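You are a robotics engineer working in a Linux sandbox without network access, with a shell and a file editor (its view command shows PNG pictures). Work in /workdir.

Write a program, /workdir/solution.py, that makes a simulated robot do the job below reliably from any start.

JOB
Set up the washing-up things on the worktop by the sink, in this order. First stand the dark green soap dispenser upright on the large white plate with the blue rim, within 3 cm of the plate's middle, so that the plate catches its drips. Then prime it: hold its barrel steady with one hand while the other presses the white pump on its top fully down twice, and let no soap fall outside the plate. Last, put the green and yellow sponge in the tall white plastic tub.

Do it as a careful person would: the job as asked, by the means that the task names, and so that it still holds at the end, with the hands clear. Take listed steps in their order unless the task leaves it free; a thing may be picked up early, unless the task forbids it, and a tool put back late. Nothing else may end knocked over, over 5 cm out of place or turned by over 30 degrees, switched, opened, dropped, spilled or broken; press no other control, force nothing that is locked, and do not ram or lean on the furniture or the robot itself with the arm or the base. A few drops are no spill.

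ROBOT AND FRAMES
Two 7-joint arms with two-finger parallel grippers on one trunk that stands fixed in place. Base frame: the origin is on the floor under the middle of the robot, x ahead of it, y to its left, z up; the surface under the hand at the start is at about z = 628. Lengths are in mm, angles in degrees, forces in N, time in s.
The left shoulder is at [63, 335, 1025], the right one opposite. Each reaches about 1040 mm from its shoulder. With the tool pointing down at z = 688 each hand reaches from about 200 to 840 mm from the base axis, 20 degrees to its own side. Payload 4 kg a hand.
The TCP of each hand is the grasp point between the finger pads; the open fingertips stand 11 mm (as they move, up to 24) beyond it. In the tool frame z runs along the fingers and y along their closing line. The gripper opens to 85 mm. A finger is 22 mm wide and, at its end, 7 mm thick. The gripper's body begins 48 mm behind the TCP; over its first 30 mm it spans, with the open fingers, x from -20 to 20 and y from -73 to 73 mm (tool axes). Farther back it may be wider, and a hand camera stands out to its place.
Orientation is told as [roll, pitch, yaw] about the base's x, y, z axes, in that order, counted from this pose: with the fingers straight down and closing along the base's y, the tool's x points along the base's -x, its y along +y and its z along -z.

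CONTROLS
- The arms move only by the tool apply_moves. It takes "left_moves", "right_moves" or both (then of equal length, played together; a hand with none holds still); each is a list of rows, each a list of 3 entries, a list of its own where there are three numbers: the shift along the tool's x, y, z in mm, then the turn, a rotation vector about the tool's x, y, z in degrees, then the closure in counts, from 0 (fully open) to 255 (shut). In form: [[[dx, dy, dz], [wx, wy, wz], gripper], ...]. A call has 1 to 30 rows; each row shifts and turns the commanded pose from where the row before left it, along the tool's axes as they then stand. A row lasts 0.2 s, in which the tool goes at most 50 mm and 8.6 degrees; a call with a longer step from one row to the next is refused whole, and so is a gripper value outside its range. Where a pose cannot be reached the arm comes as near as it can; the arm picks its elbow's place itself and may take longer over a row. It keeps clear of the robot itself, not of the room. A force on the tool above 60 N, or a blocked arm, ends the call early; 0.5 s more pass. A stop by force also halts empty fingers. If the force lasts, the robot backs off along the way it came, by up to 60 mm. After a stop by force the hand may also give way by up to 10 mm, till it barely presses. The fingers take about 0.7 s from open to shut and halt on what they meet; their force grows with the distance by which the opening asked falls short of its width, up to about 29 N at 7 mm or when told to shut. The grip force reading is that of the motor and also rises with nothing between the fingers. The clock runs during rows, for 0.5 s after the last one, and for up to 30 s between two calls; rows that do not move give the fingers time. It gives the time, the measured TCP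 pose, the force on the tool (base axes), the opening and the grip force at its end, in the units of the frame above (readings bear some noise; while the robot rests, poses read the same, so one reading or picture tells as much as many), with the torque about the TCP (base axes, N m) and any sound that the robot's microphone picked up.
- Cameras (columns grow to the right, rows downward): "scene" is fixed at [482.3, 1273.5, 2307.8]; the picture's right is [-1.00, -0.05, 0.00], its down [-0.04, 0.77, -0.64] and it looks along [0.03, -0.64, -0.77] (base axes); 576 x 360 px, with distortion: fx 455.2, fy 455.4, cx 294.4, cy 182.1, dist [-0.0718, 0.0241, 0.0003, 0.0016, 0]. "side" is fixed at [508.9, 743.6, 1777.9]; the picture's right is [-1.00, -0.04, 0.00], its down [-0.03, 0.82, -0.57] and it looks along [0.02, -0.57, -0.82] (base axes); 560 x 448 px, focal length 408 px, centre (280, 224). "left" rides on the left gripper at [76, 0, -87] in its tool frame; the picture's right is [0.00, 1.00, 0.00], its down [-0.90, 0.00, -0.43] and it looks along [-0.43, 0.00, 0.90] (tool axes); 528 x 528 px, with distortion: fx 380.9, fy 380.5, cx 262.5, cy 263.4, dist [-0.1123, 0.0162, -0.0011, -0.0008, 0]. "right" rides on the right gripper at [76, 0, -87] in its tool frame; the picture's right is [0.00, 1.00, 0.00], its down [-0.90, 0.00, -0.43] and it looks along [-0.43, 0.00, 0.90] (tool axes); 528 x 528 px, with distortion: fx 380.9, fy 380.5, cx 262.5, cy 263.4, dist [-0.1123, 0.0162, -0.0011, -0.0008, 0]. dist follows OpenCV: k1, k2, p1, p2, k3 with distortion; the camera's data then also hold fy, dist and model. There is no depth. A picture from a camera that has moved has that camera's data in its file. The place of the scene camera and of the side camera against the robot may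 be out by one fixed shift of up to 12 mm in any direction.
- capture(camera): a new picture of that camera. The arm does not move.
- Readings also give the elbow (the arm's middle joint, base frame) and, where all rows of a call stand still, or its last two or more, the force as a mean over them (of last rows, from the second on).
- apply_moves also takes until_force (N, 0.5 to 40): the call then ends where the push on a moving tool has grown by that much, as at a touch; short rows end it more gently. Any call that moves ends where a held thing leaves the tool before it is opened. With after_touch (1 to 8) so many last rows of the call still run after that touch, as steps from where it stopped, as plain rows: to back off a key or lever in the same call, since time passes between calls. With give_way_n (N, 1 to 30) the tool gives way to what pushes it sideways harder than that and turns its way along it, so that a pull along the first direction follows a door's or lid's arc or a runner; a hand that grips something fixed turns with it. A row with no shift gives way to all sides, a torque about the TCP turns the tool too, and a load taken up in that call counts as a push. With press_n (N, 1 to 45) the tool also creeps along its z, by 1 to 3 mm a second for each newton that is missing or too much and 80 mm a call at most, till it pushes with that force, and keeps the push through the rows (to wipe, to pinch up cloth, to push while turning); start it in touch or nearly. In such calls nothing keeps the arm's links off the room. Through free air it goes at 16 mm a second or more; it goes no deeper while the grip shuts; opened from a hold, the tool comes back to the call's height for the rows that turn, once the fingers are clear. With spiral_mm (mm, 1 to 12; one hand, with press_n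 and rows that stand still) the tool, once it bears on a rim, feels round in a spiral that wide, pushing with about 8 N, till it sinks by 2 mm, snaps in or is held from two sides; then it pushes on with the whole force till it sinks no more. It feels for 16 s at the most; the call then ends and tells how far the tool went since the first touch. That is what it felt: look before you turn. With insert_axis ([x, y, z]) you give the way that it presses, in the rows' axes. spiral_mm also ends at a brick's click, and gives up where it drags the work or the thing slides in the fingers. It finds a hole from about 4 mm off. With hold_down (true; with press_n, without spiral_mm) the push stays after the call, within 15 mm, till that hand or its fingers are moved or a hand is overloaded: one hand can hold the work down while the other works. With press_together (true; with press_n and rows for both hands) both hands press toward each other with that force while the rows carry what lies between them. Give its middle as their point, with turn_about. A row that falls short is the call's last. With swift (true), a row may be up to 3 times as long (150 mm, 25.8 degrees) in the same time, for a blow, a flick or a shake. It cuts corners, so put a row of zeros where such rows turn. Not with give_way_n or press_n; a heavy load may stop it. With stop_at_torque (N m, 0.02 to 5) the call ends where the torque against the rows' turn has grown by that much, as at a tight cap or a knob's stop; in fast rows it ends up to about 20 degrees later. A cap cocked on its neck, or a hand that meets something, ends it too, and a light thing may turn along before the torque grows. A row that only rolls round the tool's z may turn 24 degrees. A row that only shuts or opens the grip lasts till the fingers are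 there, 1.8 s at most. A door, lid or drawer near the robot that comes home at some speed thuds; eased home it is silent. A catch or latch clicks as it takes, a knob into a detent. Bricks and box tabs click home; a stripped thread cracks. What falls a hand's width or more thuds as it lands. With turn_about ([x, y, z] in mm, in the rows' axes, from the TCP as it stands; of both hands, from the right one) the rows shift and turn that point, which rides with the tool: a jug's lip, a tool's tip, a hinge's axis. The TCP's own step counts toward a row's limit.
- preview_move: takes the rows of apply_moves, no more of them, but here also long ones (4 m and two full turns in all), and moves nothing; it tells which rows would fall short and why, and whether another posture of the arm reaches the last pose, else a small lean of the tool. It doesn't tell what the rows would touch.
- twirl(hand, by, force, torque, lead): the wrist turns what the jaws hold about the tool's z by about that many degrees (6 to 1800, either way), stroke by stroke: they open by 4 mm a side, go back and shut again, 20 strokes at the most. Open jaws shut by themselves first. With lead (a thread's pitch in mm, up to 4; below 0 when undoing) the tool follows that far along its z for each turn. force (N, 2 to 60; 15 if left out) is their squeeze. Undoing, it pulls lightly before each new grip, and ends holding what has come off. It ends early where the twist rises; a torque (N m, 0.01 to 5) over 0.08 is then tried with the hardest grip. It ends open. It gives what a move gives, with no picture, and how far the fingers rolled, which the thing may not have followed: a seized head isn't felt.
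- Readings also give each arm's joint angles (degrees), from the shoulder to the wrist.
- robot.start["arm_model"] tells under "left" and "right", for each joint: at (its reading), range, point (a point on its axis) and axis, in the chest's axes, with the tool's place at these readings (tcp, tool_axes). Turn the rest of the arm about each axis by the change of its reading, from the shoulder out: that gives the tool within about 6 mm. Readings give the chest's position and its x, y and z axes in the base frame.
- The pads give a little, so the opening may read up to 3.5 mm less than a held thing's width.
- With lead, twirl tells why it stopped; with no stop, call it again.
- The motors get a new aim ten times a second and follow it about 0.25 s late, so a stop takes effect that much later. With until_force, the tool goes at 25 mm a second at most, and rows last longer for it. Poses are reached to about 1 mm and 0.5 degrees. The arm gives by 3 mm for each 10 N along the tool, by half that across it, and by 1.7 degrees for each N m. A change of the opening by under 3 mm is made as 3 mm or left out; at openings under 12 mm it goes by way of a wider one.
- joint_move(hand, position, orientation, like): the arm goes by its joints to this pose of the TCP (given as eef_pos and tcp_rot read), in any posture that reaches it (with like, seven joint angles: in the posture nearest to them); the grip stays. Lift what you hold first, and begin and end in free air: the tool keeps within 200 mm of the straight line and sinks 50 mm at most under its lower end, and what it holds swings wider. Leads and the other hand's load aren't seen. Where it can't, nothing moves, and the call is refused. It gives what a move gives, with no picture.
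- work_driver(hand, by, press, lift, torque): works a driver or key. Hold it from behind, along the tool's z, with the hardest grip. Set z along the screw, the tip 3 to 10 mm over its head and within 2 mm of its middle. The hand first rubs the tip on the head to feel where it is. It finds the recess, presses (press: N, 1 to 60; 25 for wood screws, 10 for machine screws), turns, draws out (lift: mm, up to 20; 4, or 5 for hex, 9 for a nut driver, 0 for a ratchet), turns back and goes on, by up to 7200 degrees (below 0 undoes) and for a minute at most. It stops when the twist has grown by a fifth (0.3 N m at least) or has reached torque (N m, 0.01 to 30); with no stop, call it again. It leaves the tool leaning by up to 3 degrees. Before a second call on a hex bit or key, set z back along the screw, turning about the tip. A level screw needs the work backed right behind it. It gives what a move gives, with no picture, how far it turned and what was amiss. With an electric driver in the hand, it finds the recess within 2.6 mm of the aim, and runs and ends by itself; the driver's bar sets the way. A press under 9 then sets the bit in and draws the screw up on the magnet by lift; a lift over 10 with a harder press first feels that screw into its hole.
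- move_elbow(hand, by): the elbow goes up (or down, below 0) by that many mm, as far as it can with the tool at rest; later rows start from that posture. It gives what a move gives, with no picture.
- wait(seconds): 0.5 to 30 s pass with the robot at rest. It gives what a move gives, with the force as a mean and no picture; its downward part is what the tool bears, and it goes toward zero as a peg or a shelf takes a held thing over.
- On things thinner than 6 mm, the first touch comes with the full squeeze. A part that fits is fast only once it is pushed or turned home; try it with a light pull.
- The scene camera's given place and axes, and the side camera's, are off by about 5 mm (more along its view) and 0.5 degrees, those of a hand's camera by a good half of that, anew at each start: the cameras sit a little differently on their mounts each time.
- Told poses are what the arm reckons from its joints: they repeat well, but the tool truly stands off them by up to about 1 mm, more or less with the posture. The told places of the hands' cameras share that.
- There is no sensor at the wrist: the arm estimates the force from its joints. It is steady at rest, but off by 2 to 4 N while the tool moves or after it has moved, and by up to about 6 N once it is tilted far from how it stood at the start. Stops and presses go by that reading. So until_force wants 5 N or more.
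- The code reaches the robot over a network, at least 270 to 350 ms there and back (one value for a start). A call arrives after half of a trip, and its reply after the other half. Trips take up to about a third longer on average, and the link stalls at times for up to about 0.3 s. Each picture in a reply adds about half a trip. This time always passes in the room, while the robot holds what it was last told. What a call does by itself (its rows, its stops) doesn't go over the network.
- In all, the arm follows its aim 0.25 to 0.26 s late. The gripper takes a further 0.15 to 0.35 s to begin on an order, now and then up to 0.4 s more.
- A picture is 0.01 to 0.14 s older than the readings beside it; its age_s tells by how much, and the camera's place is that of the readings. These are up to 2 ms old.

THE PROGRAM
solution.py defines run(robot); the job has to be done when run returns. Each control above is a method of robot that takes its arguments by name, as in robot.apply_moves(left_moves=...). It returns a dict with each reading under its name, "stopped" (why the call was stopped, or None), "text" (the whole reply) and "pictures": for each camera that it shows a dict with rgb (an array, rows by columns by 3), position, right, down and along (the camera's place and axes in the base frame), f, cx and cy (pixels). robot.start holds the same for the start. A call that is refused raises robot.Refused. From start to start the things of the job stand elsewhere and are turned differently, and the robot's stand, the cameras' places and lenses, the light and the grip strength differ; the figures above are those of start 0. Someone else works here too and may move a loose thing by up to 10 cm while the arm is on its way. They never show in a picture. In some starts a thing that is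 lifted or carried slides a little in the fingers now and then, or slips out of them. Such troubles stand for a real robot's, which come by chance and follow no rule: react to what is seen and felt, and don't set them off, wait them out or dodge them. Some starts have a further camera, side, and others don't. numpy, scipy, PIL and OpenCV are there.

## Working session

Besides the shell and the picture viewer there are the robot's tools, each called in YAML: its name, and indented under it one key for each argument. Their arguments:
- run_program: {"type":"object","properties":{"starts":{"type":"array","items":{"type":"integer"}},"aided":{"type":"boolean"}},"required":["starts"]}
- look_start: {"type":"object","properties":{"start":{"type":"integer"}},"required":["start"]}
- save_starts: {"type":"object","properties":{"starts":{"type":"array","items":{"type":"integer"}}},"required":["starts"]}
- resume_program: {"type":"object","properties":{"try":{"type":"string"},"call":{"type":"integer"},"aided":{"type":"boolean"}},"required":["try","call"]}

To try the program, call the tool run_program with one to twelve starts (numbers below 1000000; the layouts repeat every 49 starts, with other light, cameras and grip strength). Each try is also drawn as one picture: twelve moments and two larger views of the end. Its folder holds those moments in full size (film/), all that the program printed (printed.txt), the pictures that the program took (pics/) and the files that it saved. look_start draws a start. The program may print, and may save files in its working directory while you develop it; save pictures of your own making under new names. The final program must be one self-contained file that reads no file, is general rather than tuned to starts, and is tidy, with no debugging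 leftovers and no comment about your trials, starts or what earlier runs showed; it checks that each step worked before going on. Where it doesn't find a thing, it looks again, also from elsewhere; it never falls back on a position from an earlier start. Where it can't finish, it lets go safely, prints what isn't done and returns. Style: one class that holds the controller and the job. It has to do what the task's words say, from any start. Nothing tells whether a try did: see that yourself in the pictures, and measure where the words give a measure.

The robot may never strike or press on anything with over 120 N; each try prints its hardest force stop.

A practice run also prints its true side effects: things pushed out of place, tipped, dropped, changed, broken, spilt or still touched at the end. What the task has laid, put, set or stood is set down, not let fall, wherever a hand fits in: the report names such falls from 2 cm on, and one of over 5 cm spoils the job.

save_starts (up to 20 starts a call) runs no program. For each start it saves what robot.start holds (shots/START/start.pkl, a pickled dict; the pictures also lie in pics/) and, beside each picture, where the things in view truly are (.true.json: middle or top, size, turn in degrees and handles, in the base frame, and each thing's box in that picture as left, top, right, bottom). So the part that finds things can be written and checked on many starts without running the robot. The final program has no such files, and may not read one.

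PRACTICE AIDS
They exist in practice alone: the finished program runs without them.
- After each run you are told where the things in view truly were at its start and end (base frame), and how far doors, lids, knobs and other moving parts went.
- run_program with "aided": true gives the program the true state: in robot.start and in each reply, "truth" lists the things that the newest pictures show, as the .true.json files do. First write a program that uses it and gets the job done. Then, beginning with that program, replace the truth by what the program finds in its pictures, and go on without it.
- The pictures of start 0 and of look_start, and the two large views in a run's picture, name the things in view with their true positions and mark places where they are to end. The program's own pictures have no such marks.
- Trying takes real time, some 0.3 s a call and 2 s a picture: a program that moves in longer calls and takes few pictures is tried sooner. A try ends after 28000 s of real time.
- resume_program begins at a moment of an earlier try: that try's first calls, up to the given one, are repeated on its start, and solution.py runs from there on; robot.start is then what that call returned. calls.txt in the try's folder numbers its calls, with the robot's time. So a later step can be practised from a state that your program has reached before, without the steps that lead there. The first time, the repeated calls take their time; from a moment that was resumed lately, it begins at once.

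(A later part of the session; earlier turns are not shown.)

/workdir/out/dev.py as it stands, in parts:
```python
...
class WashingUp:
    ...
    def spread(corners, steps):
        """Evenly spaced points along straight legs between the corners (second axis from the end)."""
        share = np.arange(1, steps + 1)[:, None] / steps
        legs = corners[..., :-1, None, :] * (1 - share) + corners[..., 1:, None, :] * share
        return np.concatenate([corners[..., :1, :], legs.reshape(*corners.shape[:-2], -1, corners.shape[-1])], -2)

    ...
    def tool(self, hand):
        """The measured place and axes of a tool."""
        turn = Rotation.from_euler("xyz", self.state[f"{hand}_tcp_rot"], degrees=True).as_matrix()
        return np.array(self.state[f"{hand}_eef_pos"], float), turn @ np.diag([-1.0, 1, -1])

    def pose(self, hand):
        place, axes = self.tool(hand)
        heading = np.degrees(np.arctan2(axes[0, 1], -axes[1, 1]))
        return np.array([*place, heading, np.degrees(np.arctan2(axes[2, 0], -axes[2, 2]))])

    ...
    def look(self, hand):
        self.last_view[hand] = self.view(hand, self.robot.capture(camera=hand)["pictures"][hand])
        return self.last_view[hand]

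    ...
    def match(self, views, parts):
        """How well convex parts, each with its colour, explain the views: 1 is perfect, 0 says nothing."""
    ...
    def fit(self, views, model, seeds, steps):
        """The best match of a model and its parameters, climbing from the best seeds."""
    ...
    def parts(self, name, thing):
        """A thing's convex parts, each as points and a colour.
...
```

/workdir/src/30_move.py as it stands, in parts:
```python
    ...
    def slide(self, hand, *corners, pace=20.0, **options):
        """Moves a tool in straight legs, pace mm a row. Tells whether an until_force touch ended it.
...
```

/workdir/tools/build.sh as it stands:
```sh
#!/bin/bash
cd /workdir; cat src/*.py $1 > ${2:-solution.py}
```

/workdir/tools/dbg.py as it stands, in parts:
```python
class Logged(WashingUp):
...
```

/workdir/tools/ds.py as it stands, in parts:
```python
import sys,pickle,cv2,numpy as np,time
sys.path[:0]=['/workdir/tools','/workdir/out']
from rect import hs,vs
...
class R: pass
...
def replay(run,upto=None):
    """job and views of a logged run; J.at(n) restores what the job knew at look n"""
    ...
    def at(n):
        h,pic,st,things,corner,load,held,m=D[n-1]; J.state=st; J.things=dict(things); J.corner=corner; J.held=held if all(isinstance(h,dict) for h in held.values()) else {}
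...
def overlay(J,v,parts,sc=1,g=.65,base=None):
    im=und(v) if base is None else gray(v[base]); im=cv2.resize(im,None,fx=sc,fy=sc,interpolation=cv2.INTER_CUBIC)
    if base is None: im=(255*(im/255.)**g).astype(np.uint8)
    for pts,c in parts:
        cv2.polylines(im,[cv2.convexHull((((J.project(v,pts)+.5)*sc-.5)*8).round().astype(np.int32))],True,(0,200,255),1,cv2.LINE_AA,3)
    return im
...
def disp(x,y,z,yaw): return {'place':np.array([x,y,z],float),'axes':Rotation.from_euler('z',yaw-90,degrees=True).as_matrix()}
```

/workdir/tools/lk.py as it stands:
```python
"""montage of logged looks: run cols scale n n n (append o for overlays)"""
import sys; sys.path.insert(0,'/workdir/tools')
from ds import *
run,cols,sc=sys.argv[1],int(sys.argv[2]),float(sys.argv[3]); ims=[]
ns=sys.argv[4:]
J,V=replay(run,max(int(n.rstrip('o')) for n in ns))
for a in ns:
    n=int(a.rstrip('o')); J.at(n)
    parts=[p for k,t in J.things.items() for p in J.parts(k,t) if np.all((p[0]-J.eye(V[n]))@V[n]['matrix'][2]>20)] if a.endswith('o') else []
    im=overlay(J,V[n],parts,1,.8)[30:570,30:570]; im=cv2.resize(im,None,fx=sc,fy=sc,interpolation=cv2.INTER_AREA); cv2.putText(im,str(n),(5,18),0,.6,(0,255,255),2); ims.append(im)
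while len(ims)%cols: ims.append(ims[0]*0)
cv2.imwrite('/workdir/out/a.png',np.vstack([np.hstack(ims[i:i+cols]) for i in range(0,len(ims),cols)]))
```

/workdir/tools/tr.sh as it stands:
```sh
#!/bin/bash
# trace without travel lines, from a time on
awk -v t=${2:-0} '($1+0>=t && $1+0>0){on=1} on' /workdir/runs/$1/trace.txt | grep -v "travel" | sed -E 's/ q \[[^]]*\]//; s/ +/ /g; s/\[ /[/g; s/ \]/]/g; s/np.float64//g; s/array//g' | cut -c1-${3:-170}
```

```bash
cd /workdir && tools/tr.sh 013_start168 50 130 | head -60
```

```text
look 8 left
 find plate True [754.6 412.2 810.] 0.97 
 on plate None
look 9 right
 find dispenser True [820.4 -133.1 814.] 0.83 (0, ([0., 0., 1.]))
RECOVER the dispenser is no longer where it was stand_dispenser/grip_barrel
62.4 recover/let_go/set_gap l [705.7 406.5 1146.7 6.2 14.9] F [0.2, -0.8, 0.9] g 85.2 0.0 
63.5 recover/let_go/set_gap r [756.1 -110.2 877.8 10. 70.2] F [2.2, 3.0, 2.0] g 85.2 0.0 
65.2 recover/back_off/slide r [716.5 -116.9 878.7 10. 70.2] F [2.8, 3.2, 0.5] g 85.2 0.0 
look 10 left
 find plate True [754.5 412.1 810.] 0.97 
 on plate None
look 11 right
 find dispenser True [816.7 -131.8 814.] 0.81 (61, ([0., 0., 1.]))
look 12 left
 find plate True [754.8 412.3 810.] 0.97 
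 on plate None
look 13 right
 find dispenser True [817.3 -132.1 814.] 0.83 (66, ([0., 0., 1.]))
84.2 stand_dispenser/grip_barrel/slide r [815.2 -133.2 879.1 14.9 70.3] F [1.6, 2.0, 1.4] g 85.2 0.1 
86.1 grip_barrel/take_hold/set_gap r [815.4 -132.9 879.1 15. 70.3] F [2.1, 2.6, 1.0] g 72.8 19.9 
88.2 stand_dispenser/lift_dispenser/slide r [814.9 -133.6 894.4 15. 70.3] F [2.0, 2.7, -3.7] g 72.8 20.0 
93.8 lower_onto_plate/carry/slide r [604.9 124. 922.5 32.5 71.1] F [3.0, 3.6, -2.6] g 72.4 19.1 
98.4 lower_onto_plate/carry/slide r [708.1 366.7 921.8 45. 69.9] F [3.4, 3.7, -3.8] g 72.4 19.4 
look 14 left
 find plate True [754.3 412.1 810.] 0.93 
103.2 stand_dispenser/lower_onto_plate/slide r [753.3 410.5 887.2 45.1 69.7] F [1.9, 2.2, 0.2] g 72.4 19.6 
105.2 lower_onto_plate/set_down/slide r [754. 411.5 887.1 45. 70.1] F [1.7, 3.2, 0.8] g 72.4 19.5 stopped in row 5 (right hand): t
106.9 lower_onto_plate/set_down/slide r [753.8 411. 887.1 44.9 70.2] F [1.4, 2.8, 1.9] g 72.4 19.4 stopped in row 4 (right hand): 
108.9 lower_onto_plate/set_down/slide r [754.2 411.5 887.1 45. 70.1] F [2.4, 3.1, 2.9] g 72.4 19.3 stopped in row 5 (right hand): 
110.5 lower_onto_plate/set_down/slide r [753.5 411.2 887. 45. 70.2] F [2.2, 4.0, 1.2] g 72.4 19.4 stopped in row 3 (right hand): t
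112.5 lower_onto_plate/set_down/slide r [753.7 411.4 887. 45. 70.1] F [2.3, 4.1, 0.9] g 72.4 19.2 stopped in row 5 (right hand): t
114.4 lower_onto_plate/set_down/slide r [753.7 411.3 887. 45.1 70.1] F [2.9, 4.1, 1.7] g 72.4 19.1 stopped in row 5 (right hand): 
RECOVER the right hand did not get down stand_dispenser/lower_onto_plate/set_down
115.4 recover/let_go/set_gap l [704.2 406.6 1146.2 6.2 14.9] F [-0.5, -0.6, 0.1] g 85.2 0.1 
121.8 put_back/carry/slide r [489.2 95. 912.8 23.1 70.6] F [2.4, 4.3, -0.5] g 72.4 19.0 
127.1 put_back/carry/slide r [814.4 -133.4 898.6 14.9 70.3] F [2.1, 2.5, -3.5] g 72.4 19.6 
130.0 put_back/set_down/slide r [815.4 -133.2 882.6 14.9 70.6] F [3.1, 2.9, -1.0] g 72.4 19.5 stopped in row 10 (right hand): the 
131.5 put_back/set_down/slide r [815.1 -133.3 882.7 14.8 70.3] F [2.4, 3.5, 0.8] g 72.4 19.2 stopped in row 3 (right hand): the fo
133.1 put_back/set_down/slide r [815. -133.2 882.7 14.6 70.2] F [3.2, 2.8, 1.8] g 72.4 19.4 stopped in row 4 (right hand): the for
134.8 put_back/set_down/slide r [815.3 -133.7 883. 15.1 70.] F [3.8, 2.3, -0.4] g 72.4 19.7 stopped in row 4 (right hand): the for
136.4 put_back/set_down/slide r [814.6 -132.8 883.1 15. 70.3] F [3.6, 2.9, 0.8] g 72.4 19.6 stopped in row 4 (right hand): the for
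138.0 put_back/set_down/slide r [814.5 -132.6 882.8 15.4 70.4] F [2.3, 2.7, 0.2] g 72.4 19.2 stopped in row 4 (right hand): the fo
139.4 recover/let_go/set_gap r [814.6 -132.7 883.1 15.3 70.5] F [3.6, 2.4, 0.7] g 84.8 0.1 
141.8 recover/back_off/slide r [737.4 -153.9 883.5 15.4 70.3] F [4.6, 2.7, 2.0] g 84.8 0.1 
look 15 left
 find plate True [666.8 23.5 810.] 0.6 
look 16 left
 find plate True [670.7 24.1 810.] 0.7 
 on plate None
look 17 right
 find dispenser True [817.8 -131.5 814.] 0.82 (60, ([0., 0., 1.]))
look 18 left
 find plate True [671.1 24.3 810.] 0.7 
 on plate None
look 19 right
 find dispenser True [817.7 -131.6 814.] 0.83 (32, ([0., 0., 1.]))
168.0 stand_dispenser/grip_barrel/slide r [816. -132. 877.5 14.9 70.] F [2.4, 1.9, 1.1] g 84.8 0.0 
170.0 grip_barrel/take_hold/set_gap r [815.7 -132.5 878.5 14.9 69.7] F [2.0, 4.0, 1.8] g 72.8 19.8 
172.8 stand_dispenser/lift_dispenser/slide r [815.6 -132.3 892.4 15. 69.7] F [2.4, 2.7, -1.6] g 72.8 19.9 
```

```bash
cd /workdir && tools/tr.sh 013_start52 165 110 | head -48;  tools/tr.sh 013_start53 50 110 | head -60
```

```text
168.8 lower_onto_plate/set_down/slide r [569.4 266. 901.6 55.2 69.8] F [-2.3, -0.7, -2.4] g 72.0 36.1 stopped 
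170.4 lower_onto_plate/set_down/slide r [568.5 266.1 899.9 54.8 69.7] F [-2.4, -1.8, -3.5] g 72.0 34.9 stopped
172.1 lower_onto_plate/set_down/slide r [569.4 265.7 898.3 54.8 69.7] F [-2.4, -1.0, -4.5] g 72.0 35.6 stopped
173.8 lower_onto_plate/set_down/slide r [568.6 266.2 897. 54.9 69.7] F [-2.4, -0.2, -4.6] g 72.0 35.4 stopped 
175.5 lower_onto_plate/set_down/slide r [569.3 266.1 896.2 54.8 69.8] F [-2.0, -0.2, -3.1] g 72.0 36.1 stopped
177.2 lower_onto_plate/set_down/slide r [569.6 266.5 894.7 54.8 69.8] F [-2.6, -0.8, -2.1] g 72.0 35.6 stopped
RECOVER the right hand did not get down stand_dispenser/lower_onto_plate/set_down
178.2 recover/let_go/set_gap l [501. 257.8 1146.5 -10. 14.9] F [0.4, 1.1, 0.0] g 85.2 0.0 
186.1 put_back/carry/slide r [755.9 -143.8 897.5 42.8 70.2] F [-17.0, 6.3, -1.3] g 71.7 34.5 
187.1 put_back/carry/slide r [757.9 -152.6 899.1 40.9 70.1] F [-18.1, 10.2, -1.6] g 71.7 33.7 
188.6 put_back/set_down/slide r [756.6 -154.4 898.8 41.1 69.8] F [-7.9, -1.8, -2.1] g 71.7 33.8 stopped in row
190.2 put_back/set_down/slide r [756.1 -154.4 898.9 41.1 70.] F [-7.2, -1.5, -3.5] g 71.7 33.9 stopped in row 
191.7 put_back/set_down/slide r [755.6 -154. 898.6 40.9 69.8] F [-7.1, -1.4, -2.9] g 71.7 34.2 stopped in row 
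193.1 put_back/set_down/slide r [755.7 -153.6 899. 40.8 69.7] F [-7.6, -1.2, -3.8] g 71.7 34.4 stopped in row 
194.5 put_back/set_down/slide r [755.5 -153.6 899.2 40.7 69.7] F [-8.2, -1.5, -3.6] g 71.7 34.6 stopped in row
196.0 put_back/set_down/slide r [755.5 -152.9 899.2 40.5 70.] F [-8.6, -2.0, -3.2] g 71.7 34.5 stopped in row 
198.5 recover/let_go/set_gap r [755.2 -153.4 899.4 40.7 70.] F [-3.2, -1.1, -0.9] g 84.9 0.0 
200.9 recover/back_off/slide r [697. -204. 899.1 40.1 70.1] F [-1.4, -1.3, -1.6] g 84.9 0.1 
look 18 left
 find plate True [553.4 247.5 810.] 0.97 
look 19 left
 find plate True [553.4 247.1 810.] 0.95 
 on plate None
look 20 right
 find dispenser False [757.1 -151.4 834.3] 0 (135, ([0., -0., 1.]))
look 21 left
 find dispenser False [757.1 -151.4 834.3] 0 (135, ([0., -0., 1.]))
look 22 left
 find dispenser False [757.1 -151.4 834.3] 0 (135, ([0., -0., 1.]))
look 23 left
 find dispenser False [757.1 -151.4 834.3] 0 (135, ([0., -0., 1.]))
look 24 right
 find dispenser False [757.1 -151.4 834.3] 0 (135, ([0., -0., 1.]))
look 25 right
 find dispenser False [757.1 -151.4 834.3] 0 (135, ([0., -0., 1.]))
look 26 left
 find dispenser False [757.1 -151.4 834.3] 0 (135, ([0., -0., 1.]))
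RECOVER the dispenser was not found stand_dispenser/locate
252.1 recover/let_go/set_gap l [497.7 433.8 1057.1 -30.1 49.9] F [1.9, -0.3, 0.9] g 85.2 0.0 
253.2 recover/let_go/set_gap r [512.8 -485.6 999.3 26.3 65.] F [-1.7, -0.8, -0.4] g 84.9 0.0 
look 27 left
 find plate True [553.3 247.1 810.] 0.95 
 on plate None
look 28 right
 find dispenser False [757.1 -151.4 834.3] 0 (135, ([0., -0., 1.]))
look 29 left
 find dispenser False [757.1 -151.4 834.3] 0 (135, ([0., -0., 1.]))
look 30 left
look 8 left
 find plate True [537.5 439.6 810.] 0.92 
 on plate None
look 9 right
 find dispenser True [773.3 -162.1 814.] 0.83 (94, ([0., 0., 1.]))
RECOVER the dispenser is no longer where it was stand_dispenser/grip_barrel
58.7 recover/let_go/set_gap l [487.4 428.7 1146.5 12.4 14.9] F [-0.9, 0.0, 0.5] g 85.1 0.2 
59.9 recover/let_go/set_gap r [672.8 -156.9 878.1 15.2 69.9] F [-3.1, -1.2, 1.3] g 85.1 0.1 
look 10 left
 find plate True [537.5 439.4 810.] 0.95 
 on plate None
look 11 right
 find dispenser True [770.2 -162. 814.] 0.82 (80, ([0., 0., 1.]))
look 12 left
 find plate True [537.5 439.6 810.] 0.92 
 on plate None
look 13 right
 find dispenser True [771.1 -161.2 814.] 0.82 (61, ([0., 0., 1.]))
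84.7 stand_dispenser/grip_barrel/slide r [767.5 -162.3 878. 30. 69.9] F [-1.9, -1.1, 1.0] g 85.1 0.1 
87.0 grip_barrel/take_hold/set_gap r [767.7 -162.6 878.4 29.9 69.9] F [-2.1, -1.1, 1.1] g 73.3 20.8 
89.1 stand_dispenser/lift_dispenser/slide r [768.3 -162.4 894. 29.9 69.9] F [-1.2, -1.5, -3.1] g 73.3 20.2 
94.9 lower_onto_plate/carry/slide r [537.2 89.2 917.3 42.1 70.] F [-0.5, -2.1, -5.0] g 73.3 20.6 
99.8 lower_onto_plate/carry/slide r [535.1 438. 924.9 50.4 70.3] F [-1.7, -1.2, -4.3] g 73.3 20.5 
look 14 left
 find plate True [537.7 439.5 810.] 0.73 
105.7 lower_onto_plate/set_down/slide r [536.5 438.9 882.6 50. 70.] F [-1.2, -1.5, -0.7] g 73.3 20.7 stopped i
look 15 left
 find plate True [537.3 439.4 810.] 0.73 
108.0 stand_dispenser/let_go/set_gap r [536.2 438.2 883. 50. 70.] F [-1.3, -0.8, 1.8] g 85.1 0.0 
111.0 run/stand_dispenser/slide r [487.3 380.7 883.8 50.1 69.9] F [-2.1, -1.3, -0.1] g 85.1 0.0 
look 16 left
 find plate True [537.2 439.4 810.] 0.82 
 on plate False
RECOVER the dispenser does not stand in the plate's middle stand_dispenser/check_plate
114.4 recover/let_go/set_gap l [488. 428.6 1146.3 12.4 14.9] F [-0.9, 1.0, -1.6] g 85.1 0.0 
116.3 recover/let_go/set_gap r [487.3 381. 885.5 50.1 69.9] F [-2.5, -1.4, -1.0] g 85.1 0.0 
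look 17 left
 find plate True [537.4 439.3 810.] 0.82 
 on plate False
look 18 right
 find dispenser True [537.5 441.4 818.] 0.78 (102, ([0., 0., 1.]))
look 19 left
 find plate True [537.4 439.5 810.] 0.85 
 on plate False
look 20 right
 find dispenser True [538.9 440.3 818.] 0.82 (60, ([0., 0., 1.]))
132.9 stand_dispenser/grip_barrel/slide r [536.7 438.7 882.4 35. 69.7] F [-3.3, -1.5, -0.7] g 85.1 0.1 
135.2 grip_barrel/take_hold/set_gap r [536.5 438.6 882.6 35. 69.8] F [-2.9, -1.1, -0.4] g 72.8 21.0 
137.2 stand_dispenser/lift_dispenser/slide r [537.1 438.9 898.2 35. 69.8] F [-0.9, -1.8, -4.8] g 72.8 20.4 
140.7 lower_onto_plate/carry/slide r [535.8 438. 923. 39.9 69.9] F [-2.1, -0.8, -3.0] g 72.8 21.0 
look 21 left
 find plate True [537.3 439.3 810.] 0.73 
146.5 lower_onto_plate/set_down/slide r [535.9 437.7 882.5 39.9 70.1] F [-1.7, -1.1, -0.9] g 72.8 20.7 stopped
look 22 left
 find plate True [537.3 439.4 810.] 0.73 
148.7 stand_dispenser/let_go/set_gap r [535.1 437. 883.1 39.9 70.1] F [-2.4, -0.8, 1.0] g 85.1 0.0 
151.2 run/stand_dispenser/slide r [477.2 388.6 884.6 40. 70.3] F [-1.2, -2.2, 0.5] g 85.1 0.0 
look 23 left
 find plate True [537.4 439.4 810.] 0.81 
 on plate False
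```

```bash
cd /workdir && ls runs/013_start52/film; grep -n "s apply_moves\|capture" runs/013_start52/calls.txt | sed -n 8,60p | cut -d: -f2 | tr '\n' ';'; python tools/lk.py 013_start52 3 0.7 10o 16o 17o 20 24 25
```

```text
00_0s.png
01_25s.png
02_47s.png
03_65s.png
04_84s.png
05_104s.png
06_131s.png
07_161s.png
08_196s.png
09_230s.png
10_275s.png
11_307s.png
23 62.9 s apply_moves;24 64.8 s apply_moves;25 66.8 s apply_moves;26 72.2 s apply_moves;27 77.1 s apply_moves;28 77.5 s capture;29 82.3 s apply_moves;30 84.0 s apply_moves;31 85.6 s apply_moves;32 87.2 s apply_moves;33 88.8 s apply_moves;34 90.3 s apply_moves;35 91.4 s apply_moves;36 97.6 s apply_moves;37 101.8 s apply_moves;38 104.4 s apply_moves;39 106.0 s apply_moves;40 107.6 s apply_moves;41 109.1 s apply_moves;42 110.6 s apply_moves;43 112.0 s apply_moves;44 113.5 s apply_moves;45 116.6 s apply_moves;47 118.1 s capture;49 120.4 s capture;53 131.3 s capture;55 133.2 s capture;59 145.1 s capture;60 149.1 s apply_moves;61 151.0 s apply_moves;62 153.0 s apply_moves;63 161.0 s apply_moves;64 161.3 s capture;65 164.8 s apply_moves;66 165.2 s capture;67 168.8 s apply_moves;68 170.4 s apply_moves;69 172.1 s apply_moves;70 173.8 s apply_moves;71 175.5 s apply_moves;72 177.2 s apply_moves;73 178.2 s apply_moves;74 186.1 s apply_moves;75 187.1 s apply_moves;76 188.6 s apply_moves;77 190.2 s apply_moves;78 191.7 s apply_moves;79 193.1 s apply_moves;80 194.5 s apply_moves;81 196.0 s apply_moves;82 198.5 s apply_moves;83 200.9 s apply_moves;85 202.4 s capture;
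```

View /workdir/out/a.png

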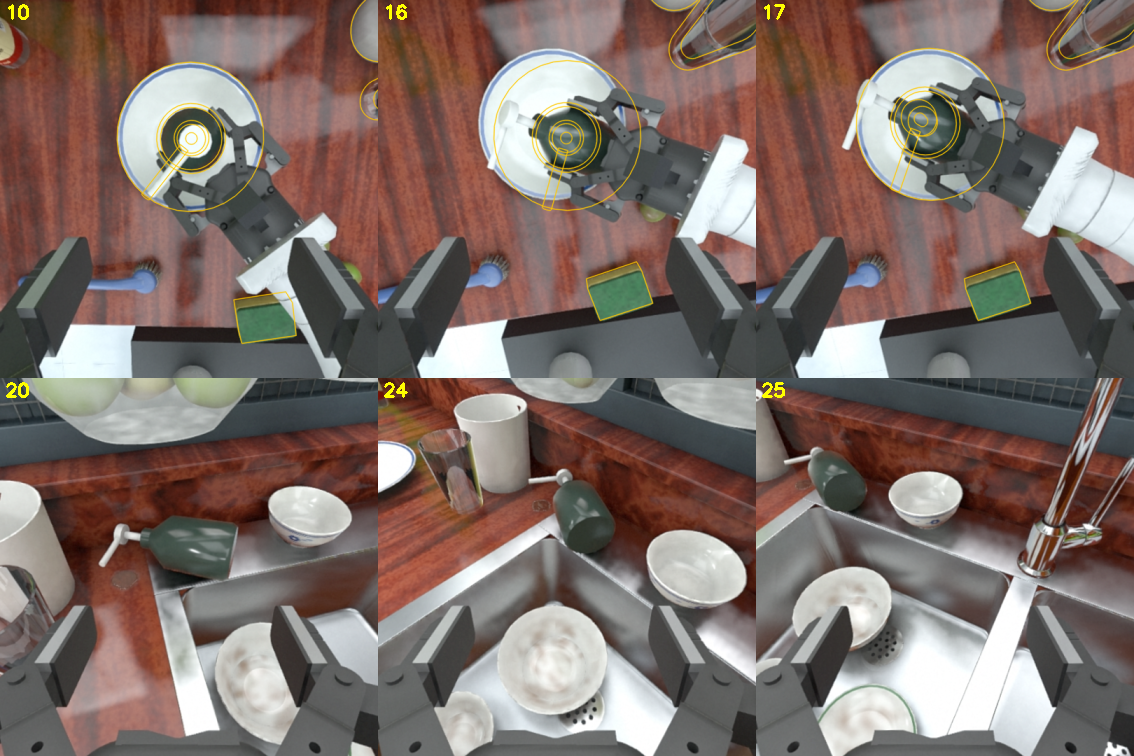

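```bash
cd /workdir && cat > tools/x_slip.py <<'EOF'


def run(robot):
    w = Logged(robot)
    w.asked_gap["right"] = 0
    w.look("right")
    way = np.array([w.pose("right"), [761.4, -154.9, 894.5, 35, 70], [534, 31, 935, 44, 70], [585, 338, 935, 40, 70], [534, 31, 935, 44, 70], [585, 338, 935, 40, 70]])
    w.slide("right", way[1], pace=4); w.look("right")
    for p in w.spread(way[1:], 3)[1:]:
        w.slide("right", p); w.look("right")
    w.slide("right", np.array([585, 338, 877, 40, 70.]), pace=2.5, until_force=6); w.look("right")
EOF
tools/build.sh "tools/dbg.py tools/x_slip.py"
```

```text
(no output)
```

resume_program:
  try: "013_start52"
  call: 24

```text
start 52: the program ran to its end; ended at 106 s after 29 calls; force stops 0; side effects: soap is still touched; picture: runs/014_start52/film.png
truly, at the start (base frame, mm): dish soap dispenser middle [764.0, -154.0, 875.0], turned -134.0 degrees; dinner plate middle [587.0, 340.0, 824.0], turned -179.0 degrees; soap pump middle [757.0, -148.0, 965.0], slid to -0.0 (shut 0.0, open 14.0); sponge middle [284.0, 208.0, 826.0]; white tub middle [755.0, 55.0, 875.0], turned -90.0 degrees; sink tap spout middle [692.0, -562.0, 1154.0], turned to 0.0 degrees (shut 0.0, open 60.0); muddy lime middle [420.0, 135.0, 829.0], turned -90.0 degrees; muddy lime middle [370.0, 75.0, 828.0], turned -90.0 degrees
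truly, at the end (base frame, mm): dish soap dispenser middle [587.0, 339.0, 880.0], turned -130.0 degrees; dinner plate middle [587.0, 340.0, 824.0], turned -179.0 degrees; soap pump middle [579.0, 342.0, 971.0], slid to -0.0 (shut 0.0, open 14.0); sponge middle [284.0, 208.0, 826.0]; white tub middle [755.0, 55.0, 875.0], turned -90.0 degrees; muddy lime middle [420.0, 135.0, 829.0], turned -90.0 degrees; dish brush middle [350.0, 510.0, 830.0], turned -85.0 degrees; tall glass middle [650.0, 44.0, 868.0], turned -90.0 degrees; opened fish sauce bottle middle [720.0, 610.0, 910.0], turned -90.0 degrees; opened fish sauce bottle cap middle [720.0, 610.0, 1004.0], turned -90.0 degrees; top window-side drawer middle [435.0, 262.0, 608.0], slid to -0.0 (shut 0.0, open 360.0); muddy lime middle [370.0, 75.0, 828.0], turned -90.0 degrees; mung bean jar lid middle [710.0, 730.0, 915.0], turned -90.0 degrees; mung bean jar middle [710.0, 730.0, 865.0], turned -90.0 degrees
truly, parts that move: soap pump slides from 0 (shut) to 14 (open) mm: -0 at the start, -0 to -0 on the way, -0 at the end; sink tap spout turns from 0 (shut) to 60 (open) degrees: 0 at the start, 0 to 0 on the way, 0 at the end; sink tap lever turns from 0 (shut) to 40 (open) degrees: -0 at the start, -0 to -0 on the way, -0 at the end; top window-side drawer slides from 0 (shut) to 360 (open) mm: -0 at the start, -0 to -0 on the way, -0 at the end
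```

```bash
cd /workdir && tools/tr.sh 014_start52 0 110 | grep -v look; python tools/lk.py 014_start52 5 0.45 1 2 3 4 5 6 7 8 9 10 11 12 13 14 15
```

```text
67.2 <module>/run/slide r [761.7 -154.9 893.7 34.9 70.] F [-1.0, -1.2, -4.8] g 72.9 35.3 
69.7 <module>/run/slide r [685.1 -93.2 909.5 38.3 69.9] F [-1.1, -1.3, -5.3] g 72.9 35.6 
72.3 <module>/run/slide r [610.7 -31.4 920.2 40.9 70.] F [-0.7, -1.1, -4.4] g 72.9 35.7 
74.6 <module>/run/slide r [533.4 31.5 934.5 43.8 69.9] F [-1.2, -1.1, -4.8] g 72.9 35.6 
77.1 <module>/run/slide r [551.6 133.5 935.5 42.8 70.] F [-1.3, -2.6, -6.5] g 72.9 35.6 
79.8 <module>/run/slide r [567.4 235.7 934.6 41.4 70.2] F [-1.1, -1.7, -4.5] g 72.9 36.0 
83.1 <module>/run/slide r [586.2 337. 936.3 39.7 70.1] F [-2.7, -1.5, -6.0] g 72.9 35.6 
85.8 <module>/run/slide r [567.9 235.6 935.2 41.1 70.1] F [-2.3, -0.4, -5.1] g 72.9 36.1 
89.0 <module>/run/slide r [551.4 134.2 934. 43. 69.8] F [-2.2, -1.0, -2.7] g 72.9 36.1 
91.5 <module>/run/slide r [533.6 30.9 936.3 43.9 70.] F [-2.6, 0.7, -6.9] g 72.9 36.0 
94.2 <module>/run/slide r [551.3 133.3 934. 42.8 70.] F [-2.3, -2.4, -5.5] g 72.3 34.6 
96.6 <module>/run/slide r [568.3 236.7 935.6 41.3 69.9] F [-2.8, -1.6, -4.5] g 72.3 34.4 
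100.0 <module>/run/slide r [584.8 337.1 936.6 39.9 70.1] F [-1.7, -0.4, -4.7] g 72.3 34.8 
105.8 <module>/run/slide r [586. 337.7 890.2 40. 70.] F [-1.5, -0.9, -1.9] g 72.3 34.9 stopped in row 22 (righ
```

View /workdir/out/a.png

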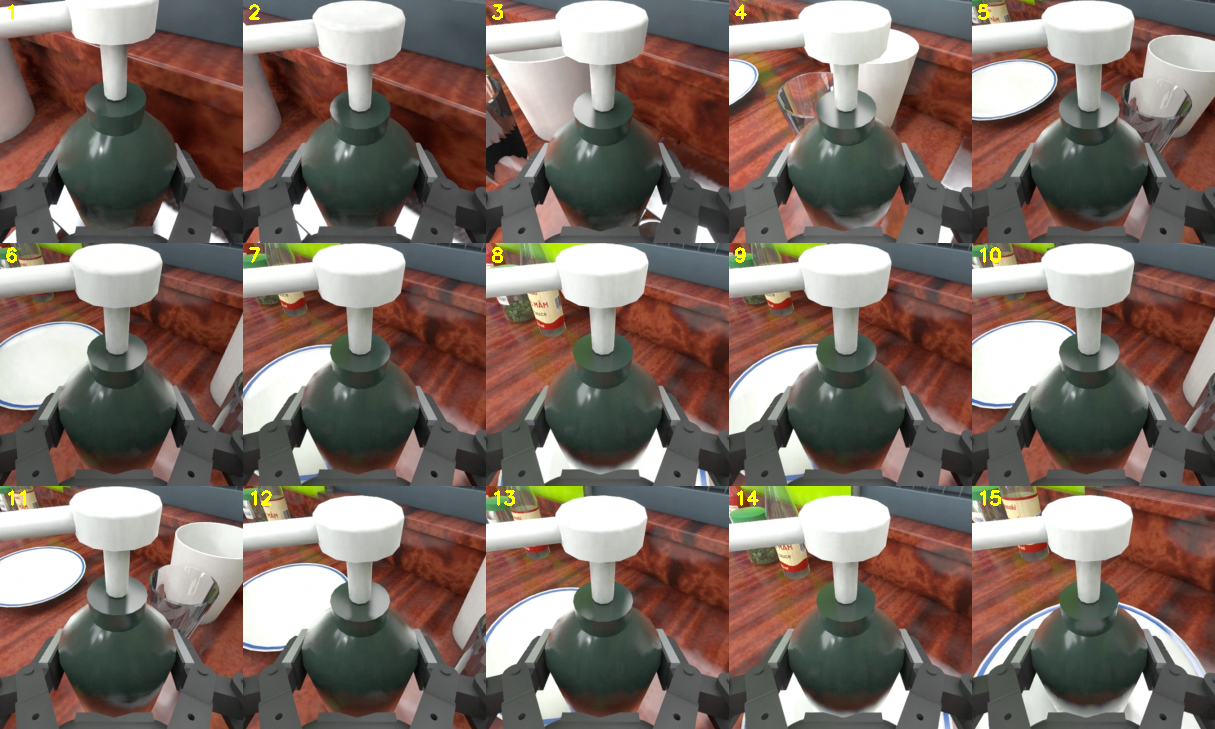

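```bash
cd /workdir && cat > /tmp/a.py <<'EOF'
import sys; sys.path.insert(0,'/workdir/tools')
from ds import *
J0,V0=replay('013_start52',9); J0.at(9)
J,V=replay('014_start52',15); J.mount_score=J0.mount_score
J.at(1); J.corner=J0.corner; p,a=J.tool('right')
d=disp(764,-154,814,-134-90+180+90); d=disp(763.5,-153.6,814,226)
off=(d['place']-p)@a; turn=a.T@d['axes']
ims=[]
for n in range(1,16):
    J.at(n); p,a=J.tool('right')
    def thing(x,z,t):
        R=Rotation.from_euler('y',t,degrees=True).as_matrix()
        return {'place':p+a@(R@off+(x,0,z)),'axes':a@R@turn}
    t0=time.time()
    s,b=J.fit([V[n]],lambda *g:J.parts('dispenser',thing(*g)),[(0,0,0)],(4,4,5))
    th=thing(*b)
    print(n,round(J.match([V[n]],J.parts('dispenser',thing(0,0,0))),2),round(s,2),b,th['place']-thing(0,0,0)['place'],round(time.time()-t0,1))
    if n in (1,4,8,15): ims.append(cv2.resize(overlay(J,V[n],J.parts('dispenser',th)),None,fx=.6,fy=.6))
cv2.imwrite('/workdir/out/a.png',np.hstack(ims))
EOF
python /tmp/a.py
```

```text
1 0.84 0.86 [ 0.6  0.6 -0. ] [0.6 0.4 0.4] 0.3
2 0.47 0.81 [-2.4 -1.1  2. ] [ 0.3  0.2 -1.8] 0.3
3 0.36 0.64 [-3.3  1.2  4.3] [ 3.7  3.  -3.1] 0.3
4 0.35 0.68 [-4.   2.8  2. ] [ 2.6  2.3 -4.6] 0.3
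5 0.41 0.75 [-2.3  2.4  3.9] [ 4.2  4.  -2.6] 0.2
6 0.41 0.77 [-2.1  2.6  4.2] [ 4.6  4.3 -2.5] 0.3
7 0.4 0.77 [-0.8  4.5  6.7] [ 8.6  7.6 -1.5] 0.3
8 0.42 0.76 [-2.4  2.1  3.2] [ 3.6  3.  -2.7] 0.2
9 0.39 0.79 [-2.1  4.9  5.4] [ 7.5  6.5 -3.1] 0.3
10 0.4 0.78 [-2.9  2.3  3.1] [ 3.4  3.2 -3.3] 0.2
11 0.41 0.79 [-4.1  1.2  1.3] [ 0.8  0.8 -4.2] 0.3
12 0.23 0.75 [-5.   4.1  4.9] [ 5.6  5.2 -5.6] 0.3
13 0.26 0.76 [-5.2  4.4  5.2] [ 6.1  5.4 -5.9] 0.2
14 0.27 0.79 [-5.5  4.2  4.2] [ 5.2  4.4 -6.2] 0.3
15 0.3 0.8 [-5.1  5.   3.7] [ 5.4  4.5 -6.2] 0.3
```

View /workdir/out/a.png

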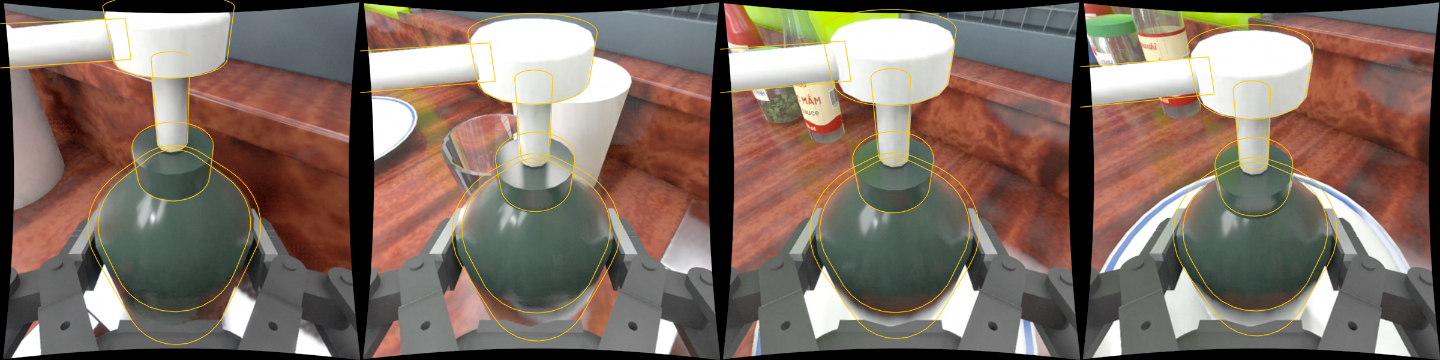

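```bash
cd /workdir && tools/tr.sh 013_start60 60 105 | grep -v "^look" | head -64; tools/tr.sh 013_start184 290 105 | head -24
```

```text
63.8 stand_dispenser/grip_barrel/slide r [752.8 -199.3 878. 40. 70.1] F [0.1, 2.0, 1.3] g 85.2 0.0 
65.7 grip_barrel/take_hold/set_gap r [752.8 -199.5 878.5 40. 69.9] F [-0.1, 0.4, 3.4] g 73.2 40.2 
67.8 stand_dispenser/lift_dispenser/slide r [752.9 -199.3 893.8 40. 69.9] F [0.1, 2.2, -4.2] g 73.2 40.3 
73.3 lower_onto_plate/carry/slide r [730.9 100. 968.2 52.1 65.2] F [1.3, 2.3, -1.9] g 73.2 40.4 
78.0 lower_onto_plate/carry/slide r [546.2 275.9 922.5 40.3 70.3] F [0.4, 1.9, -2.6] g 73.2 40.2 
 find plate True [547.6 277.6 810.] 0.79 
83.8 lower_onto_plate/set_down/slide r [546. 276. 882.3 40. 70.1] F [0.5, 1.0, -1.0] g 73.2 40.2 stopped 
 find plate True [547.2 277.7 810.] 0.81 
86.1 stand_dispenser/let_go/set_gap r [545.8 276.4 883. 40. 70.] F [1.2, 0.4, 1.5] g 85.2 0.0 
88.4 run/stand_dispenser/slide r [488.5 227.2 885. 40. 69.9] F [1.6, 2.3, -0.1] g 85.2 0.1 
 find plate True [547.6 277.8 810.] 0.91 
 on plate (([547.2, 278.5, 818.]), (0.69), 151)
95.2 hold_barrel/turn_dispenser/set_gap l [547.4 278.9 1031.7 -28.7 0.] F [-1.8, -0.1, -0.1] g 55.2 0.1 
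97.3 hold_barrel/turn_dispenser/slide l [547.1 278.6 986.7 -28.7 -0.1] F [-0.3, -1.1, -0.6] g 55.2 0.0 
99.0 turn_dispenser/take_hold/set_gap l [547.1 278.1 987.4 -28.7 0.] F [-0.5, -1.9, -0.7] g 27.9 40.6 
100.7 hold_barrel/turn_dispenser/slide l [547. 278.6 992.6 -29.2 -0.1] F [-0.2, -1.5, -6.4] g 27.9 40.9 
106.1 hold_barrel/turn_dispenser/slide l [547.7 278.9 993.8 -114.8 -0.1] F [0.2, -0.6, -4.2] g 27.9 40.9 
107.8 hold_barrel/turn_dispenser/slide l [547.4 278.4 987.5 -114.8 -0.1] F [0.2, -0.6, -4.1] g 27.9 40.8 
109.2 turn_dispenser/let_go/set_gap l [547.2 278.3 986.3 -114.8 -0.] F [0.2, 0.2, -0.6] g 54.3 0.0 
111.1 hold_barrel/turn_dispenser/slide l [546.5 278.6 1032.6 -115.3 -0.1] F [-0.9, 0.2, -1.2] g 54.3 0.1 
112.6 hold_barrel/turn_dispenser/set_gap l [546.6 278.5 1032.1 -115.3 -0.1] F [-0.9, 0.1, -0.8] g 85.2 0.
 find plate True [547. 277.9 810.] 0.91 
 on plate (([546.5, 279.7, 818.]), (0.67), 66)
 find dispenser True [545.2 279.5 818.] 0.83 (57, ([0., 0., 1.]))
130.9 hold_barrel/grip_barrel/slide r [544.1 278.9 882.2 50. 69.9] F [0.7, 0.7, 2.2] g 85.2 0.0 
133.1 grip_barrel/take_hold/set_gap r [543.9 278.9 882.5 50. 69.9] F [1.6, -0.2, 2.4] g 73.2 40.7 
135.0 run/prime/set_gap l [497. 283.4 1146.5 -6.9 15.1] F [-0.4, -0.1, -0.6] g 0.0 30.6 
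138.6 run/prime/slide l [544.7 280.9 1017.4 -0.1 0.] F [0.6, -0.8, -2.1] g 0.0 31.0 
141.5 prime/press_pump/nudge l [545.2 280.9 998.1 -0.1 0.3] F [-2.7, 0.5, 9.9] g 0.0 31.1 
142.6 prime/press_pump/nudge l [545. 280.7 996.7 -0.1 0.3] F [-3.6, 1.8, 12.6] g 0.0 30.7 
143.6 prime/press_pump/nudge l [545.1 280.7 994.5 -0.1 0.4] F [-3.5, 1.7, 14.2] g 0.0 30.3 
144.7 prime/press_pump/nudge l [544.9 280.7 993.3 -0.1 0.4] F [-3.8, 1.8, 15.1] g 0.0 30.9 
145.9 prime/press_pump/nudge l [545.3 280.7 991.7 -0.1 0.4] F [-3.6, 0.9, 17.7] g 0.0 30.7 
147.0 prime/press_pump/nudge l [545.2 280.4 990. -0.1 0.5] F [-4.7, 2.1, 20.7] g 0.0 30.6 
148.1 prime/press_pump/nudge l [545.4 280.6 988.3 -0.1 0.5] F [-5.3, 2.1, 23.4] g 0.0 31.0 
149.2 prime/press_pump/nudge l [545.5 280.6 987.5 -0.1 0.5] F [-6.5, 1.7, 26.1] g 0.0 30.5 
150.3 prime/press_pump/nudge l [545.6 280.5 987.4 -0.1 0.6] F [-7.8, 1.8, 31.5] g 0.0 31.0 
153.2 prime/press_pump/nudge l [546.3 281. 1017.3 -0.1 0.1] F [-1.3, -1.1, -1.4] g 0.0 30.4 
155.7 run/prime/press_pump l [546.2 280.9 1017.3 -0.1 0.1] F [-1.0, -1.0, -1.8] g 0.0 31.0 
158.6 prime/press_pump/nudge l [546.5 281.2 997.9 -0.1 0.3] F [-1.7, 0.7, 8.0] g 0.0 30.9 
159.7 prime/press_pump/nudge l [546.5 281. 996.3 -0.1 0.3] F [-2.4, 0.7, 11.1] g 0.0 31.2 
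160.8 prime/press_pump/nudge l [546.4 280.9 994.5 -0.1 0.4] F [-3.0, 0.4, 13.1] g 0.0 31.6 
161.9 prime/press_pump/nudge l [546.6 281. 993.3 -0.1 0.4] F [-3.7, 0.6, 16.0] g 0.0 30.6 
163.0 prime/press_pump/nudge l [546.6 280.9 991.6 -0.1 0.4] F [-3.0, 0.7, 17.9] g 0.0 30.9 
164.0 prime/press_pump/nudge l [546.8 281. 989.6 -0.1 0.5] F [-3.5, 1.0, 20.3] g 0.0 31.0 
165.1 prime/press_pump/nudge l [546.7 280.9 988.3 -0.1 0.5] F [-4.5, 0.1, 23.0] g 0.0 30.8 
166.4 prime/press_pump/nudge l [546.9 280.7 987.5 -0.1 0.5] F [-5.0, 0.7, 25.6] g 0.0 31.1 
167.5 prime/press_pump/nudge l [546.9 280.7 987.4 -0.2 0.7] F [-4.6, 0.3, 30.5] g 0.0 30.7 
170.4 prime/press_pump/nudge l [547.2 280.9 1018.2 -0.1 0.1] F [1.7, -0.7, 0.6] g 0.0 30.8 
172.8 run/prime/press_pump l [547.2 280.9 1017.7 -0.1 0.1] F [1.6, -0.8, 0.5] g 0.0 30.7 
175.7 run/run/prime l [547.2 280.8 1017.7 -0.1 0.1] F [1.5, -0.7, 0.6] g 0.0 30.8 
177.2 run/prime/slide l [545.4 280.9 1047.5 0.3 -0.1] F [-2.5, 0.4, -0.4] g 0.0 30.8 
178.8 prime/let_go/set_gap r [543.8 279.1 882.3 49.9 69.9] F [2.2, 1.8, 1.9] g 85.2 0.2 
181.0 run/prime/slide r [496. 221.4 882.4 49.9 70.] F [1.3, 2.9, 1.4] g 85.2 0.0 
183.1 run/prime/set_gap l [545.8 280.5 1046.4 0.4 -0.2] F [-0.1, -0.3, -1.1] g 85.2 0.1 
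 find plate True [547.8 277.6 810.] 0.9 
 on plate (([545.1, 280.9, 818.]), (0.68), 65)
 find tub True [578.2 57.1 810.] 0.78 
 find sponge True [310.3 241.3 826.] 0.93 (67, ([0., 0., 1.]))
 find sponge True [310. 244.3 826.] 0.94 (66, ([0., 0., 1.]))
218.8 stand_sponge/grip_sponge/set_gap l [301.1 220.3 912.4 -112.7 -37.8] F [1.2, -2.1, 0.7] g 82.5 0.0 
221.4 stand_sponge/grip_sponge/slide l [301.7 223.7 838.1 -112.8 -38.3] F [-2.1, 0.1, -0.4] g 82.5 0.1 
223.2 grip_sponge/take_hold/set_gap l [301.7 223.2 838.6 -113.4 -38.2] F [-1.7, -2.4, 2.1] g 50.7 5.3 
224.9 stand_sponge/grip_sponge/slide l [301.1 223.1 862.2 -113.3 -38.2] F [-2.2, -0.7, -0.6] g 50.4 4.2 
293.3 stow_sponge/put_sponge_in_tub/slide l [809. 4.1 919. 132. -32.2] F [-2.5, 0.8, 0.0] g 21.2 4.1 
294.8 put_sponge_in_tub/let_go/set_gap l [808.9 3.6 920.7 132. -32.2] F [-2.4, 0.7, 1.3] g 33.9 0.1 
298.6 stow_sponge/put_sponge_in_tub/slide l [781.1 35.9 1053.3 132.1 -61.6] F [-1.5, 0.4, -0.9] g 35.1 0.
300.5 run/stow_sponge/set_gap l [781.4 36. 1053.1 132.2 -61.7] F [-1.5, 0.6, -0.8] g 85.3 0.0 
look 27 left
RECOVER the sponge is not to be seen in the tub stow_sponge
302.2 recover/let_go/set_gap l [781.4 36. 1053.1 132.2 -61.7] F [-1.5, 0.5, -0.8] g 85.3 0.1 
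303.9 recover/back_off/slide l [759. 15.4 1053.2 132.2 -61.7] F [-1.8, 0.8, -1.8] g 84.7 0.0 
304.9 recover/let_go/set_gap r [591.8 -165.2 1034.2 40.3 65.] F [0.3, -1.1, 2.3] g 85.3 0.1 
look 28 left
 find tub True [800.6 14.5 810.] 0.64 
look 29 left
 find sponge True [807.5 8.3 856.5] 0.78 (0, ([1., 0., 0.]))
RECOVER no way to take the sponge into the tub stow_sponge/put_sponge_in_tub/cheapest
330.0 recover/let_go/set_gap l [745.4 91.2 1071.9 -54. 30.] F [-2.7, 0.1, -0.6] g 84.7 0.0 
331.1 recover/let_go/set_gap r [330.3 -194.8 1100.4 0.1 49.9] F [-1.1, 0.3, 1.2] g 85.3 0.0 
look 30 left
 find tub True [800.6 14.4 810.] 0.66 
look 31 left
 find sponge True [807.9 8. 856.5] 0.76 (0, ([1., 0., 0.]))
RECOVER no way to take the sponge into the tub stow_sponge/put_sponge_in_tub/cheapest
347.7 recover/let_go/set_gap l [744.1 95.1 1061.8 -53.8 30.] F [-1.0, 0.4, -0.4] g 84.7 0.1 
348.8 recover/let_go/set_gap r [330.3 -194.8 1100.3 0.2 49.9] F [-1.7, -0.2, 0.5] g 85.3 0.1 
look 32 left
```

```bash
cd /workdir && grep -n "look" runs/013_start60/trace.txt | tr '\n' ' '; grep "carry" runs/013_start60/trace.txt | cut -c1-200; python tools/lk.py 013_start60 3 0.75 6 10 14 15 16 23
```

```text
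1:look 1 left 2:look 2 right 6:look 3 left 8:look 4 left 11:look 5 left 15:look 6 right 17:look 7 right 24:47.0 look_at/go_to/travel l [ 512.1  239.7 1108.2    7.4   30.7] F [0.6, -0.2, -0.6] g 85.2 0.1 q [ 27   5  -1  99  30  59 -44]   25:50.4 look_at/go_to/travel l [ 497.3  284.2 1146.4   -6.7   15. ] F [0.6, -0.8, -1.1] g 85.2 0.1 q [10  6  6 84 -1 75  2]   26:look 8 left 32:look 9 right 39:look 10 left 42:look 11 left 46:89.8 look_at/go_to/travel l [ 497.3  283.8 1146.3   -6.7   15. ] F [-0.3, 0.0, -0.4] g 85.2 0.0 q [10  6  6 84 -1 75  2]   47:look 12 left 60:116.2 look_at/go_to/travel l [ 524.7  279.1 1088.9  -61.3    2.9] F [-0.7, -0.4, -0.5] g 85.2 0.1 q [ -1  17 -11  79   5  77  51]   61:119.8 look_at/go_to/travel l [ 497.2  283.5 1146.9   -6.8   15.1] F [-0.4, 0.8, -0.9] g 85.2 0.1 q [ 2  6 -4 83  0 75  1]   62:look 13 left 68:look 14 right 102:185.0 look_at/go_to/travel l [ 496.4  283.9 1146.7   -6.7   14.9] F [-0.3, 1.2, -2.2] g 85.2 0.0 q [ 6  6  0 83  0 76  1]   103:look 15 left 109:199.0 look_at/go_to/travel l [ 417.1  143.4 1084.   -28.3   44.9] F [-0.3, 0.5, -1.3] g 85.2 0.1 q [ 29 -14   2 128  -1  21   2]   110:look 16 left 112:203.9 look_at/go_to/travel l [ 347.8  319.3 1009.9  -42.9   18.7] F [1.0, -0.3, -1.9] g 85.2 0.0 q [ -7 -12   2 128 -14  49  61]   113:207.9 look_at/go_to/travel l [ 266.3  340.1 1031.4  -64.9   29.8] F [0.3, 0.0, -1.4] g 85.2 0.1 q [-43 -11   4 127 -28  77 121]   114:look 17 left 118:look 18 left 124:look 19 left 127:look 20 left 133:245.0 look_at/go_to/travel l [327.3 278.8 986.7 -86.7  22.9] F [0.6, 0.3, -1.0] g 85.2 0.2 q [-10  12   2 112 -21  76 105]   134:248.6 look_at/go_to/travel l [ 278.6  271.9 1030.5  -51.6   10.7] F [-0.4, 0.8, -0.4] g 85.2 0.2 q [  4 -15   2 123 -10  67  53]   135:252.3 look_at/go_to/travel l [ 247.1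  276.8 1061.9  -17.4   30.2] F [0.5, 1.4, -1.5] g 85.2 0.1 q [ 17 -41   2 133   0  57   2]   136:look 21 left 139:look 22 left 145:look 23 left 148:look 24 left 150:look 25 left 157:look 26 left 158:293.0 look_at/go_to/travel l [ 497.3  284.1 1145.9   -6.6   14.9] F [0.6, 0.4, -2.1] g 85.2 0.1 q [ 9  6  4 84 -1 76  2]   159:look 27 left 73.3 lower_onto_plate/carry/slide r [730.9 100.  968.2  52.1  65.2] F [1.3, 2.3, -1.9] g 73.2 40.4 q [ 16  48 -12  85  63 -24 -40]  
78.0 lower_onto_plate/carry/slide r [546.2 275.9 922.5  40.3  70.3] F [0.4, 1.9, -2.6] g 73.2 40.2 q [ 76  53  29  98 -13 -33 -17]  
232.6 stand_sponge/carry/slide l [ 354.9  256.7  904.9 -113.    51.8] F [0.8, -1.8, -0.9] g 50.4 4.6 q [-21  37   0 111 -36  76 157]  
273.3 put_sponge_in_tub/carry/slide l [ 577.8   57.1 1052.6  -23.3    0.1] F [-0.4, -0.9, -0.9] g 20.7 6.3 q [27 40 -1 47  1 93 -5]  
```

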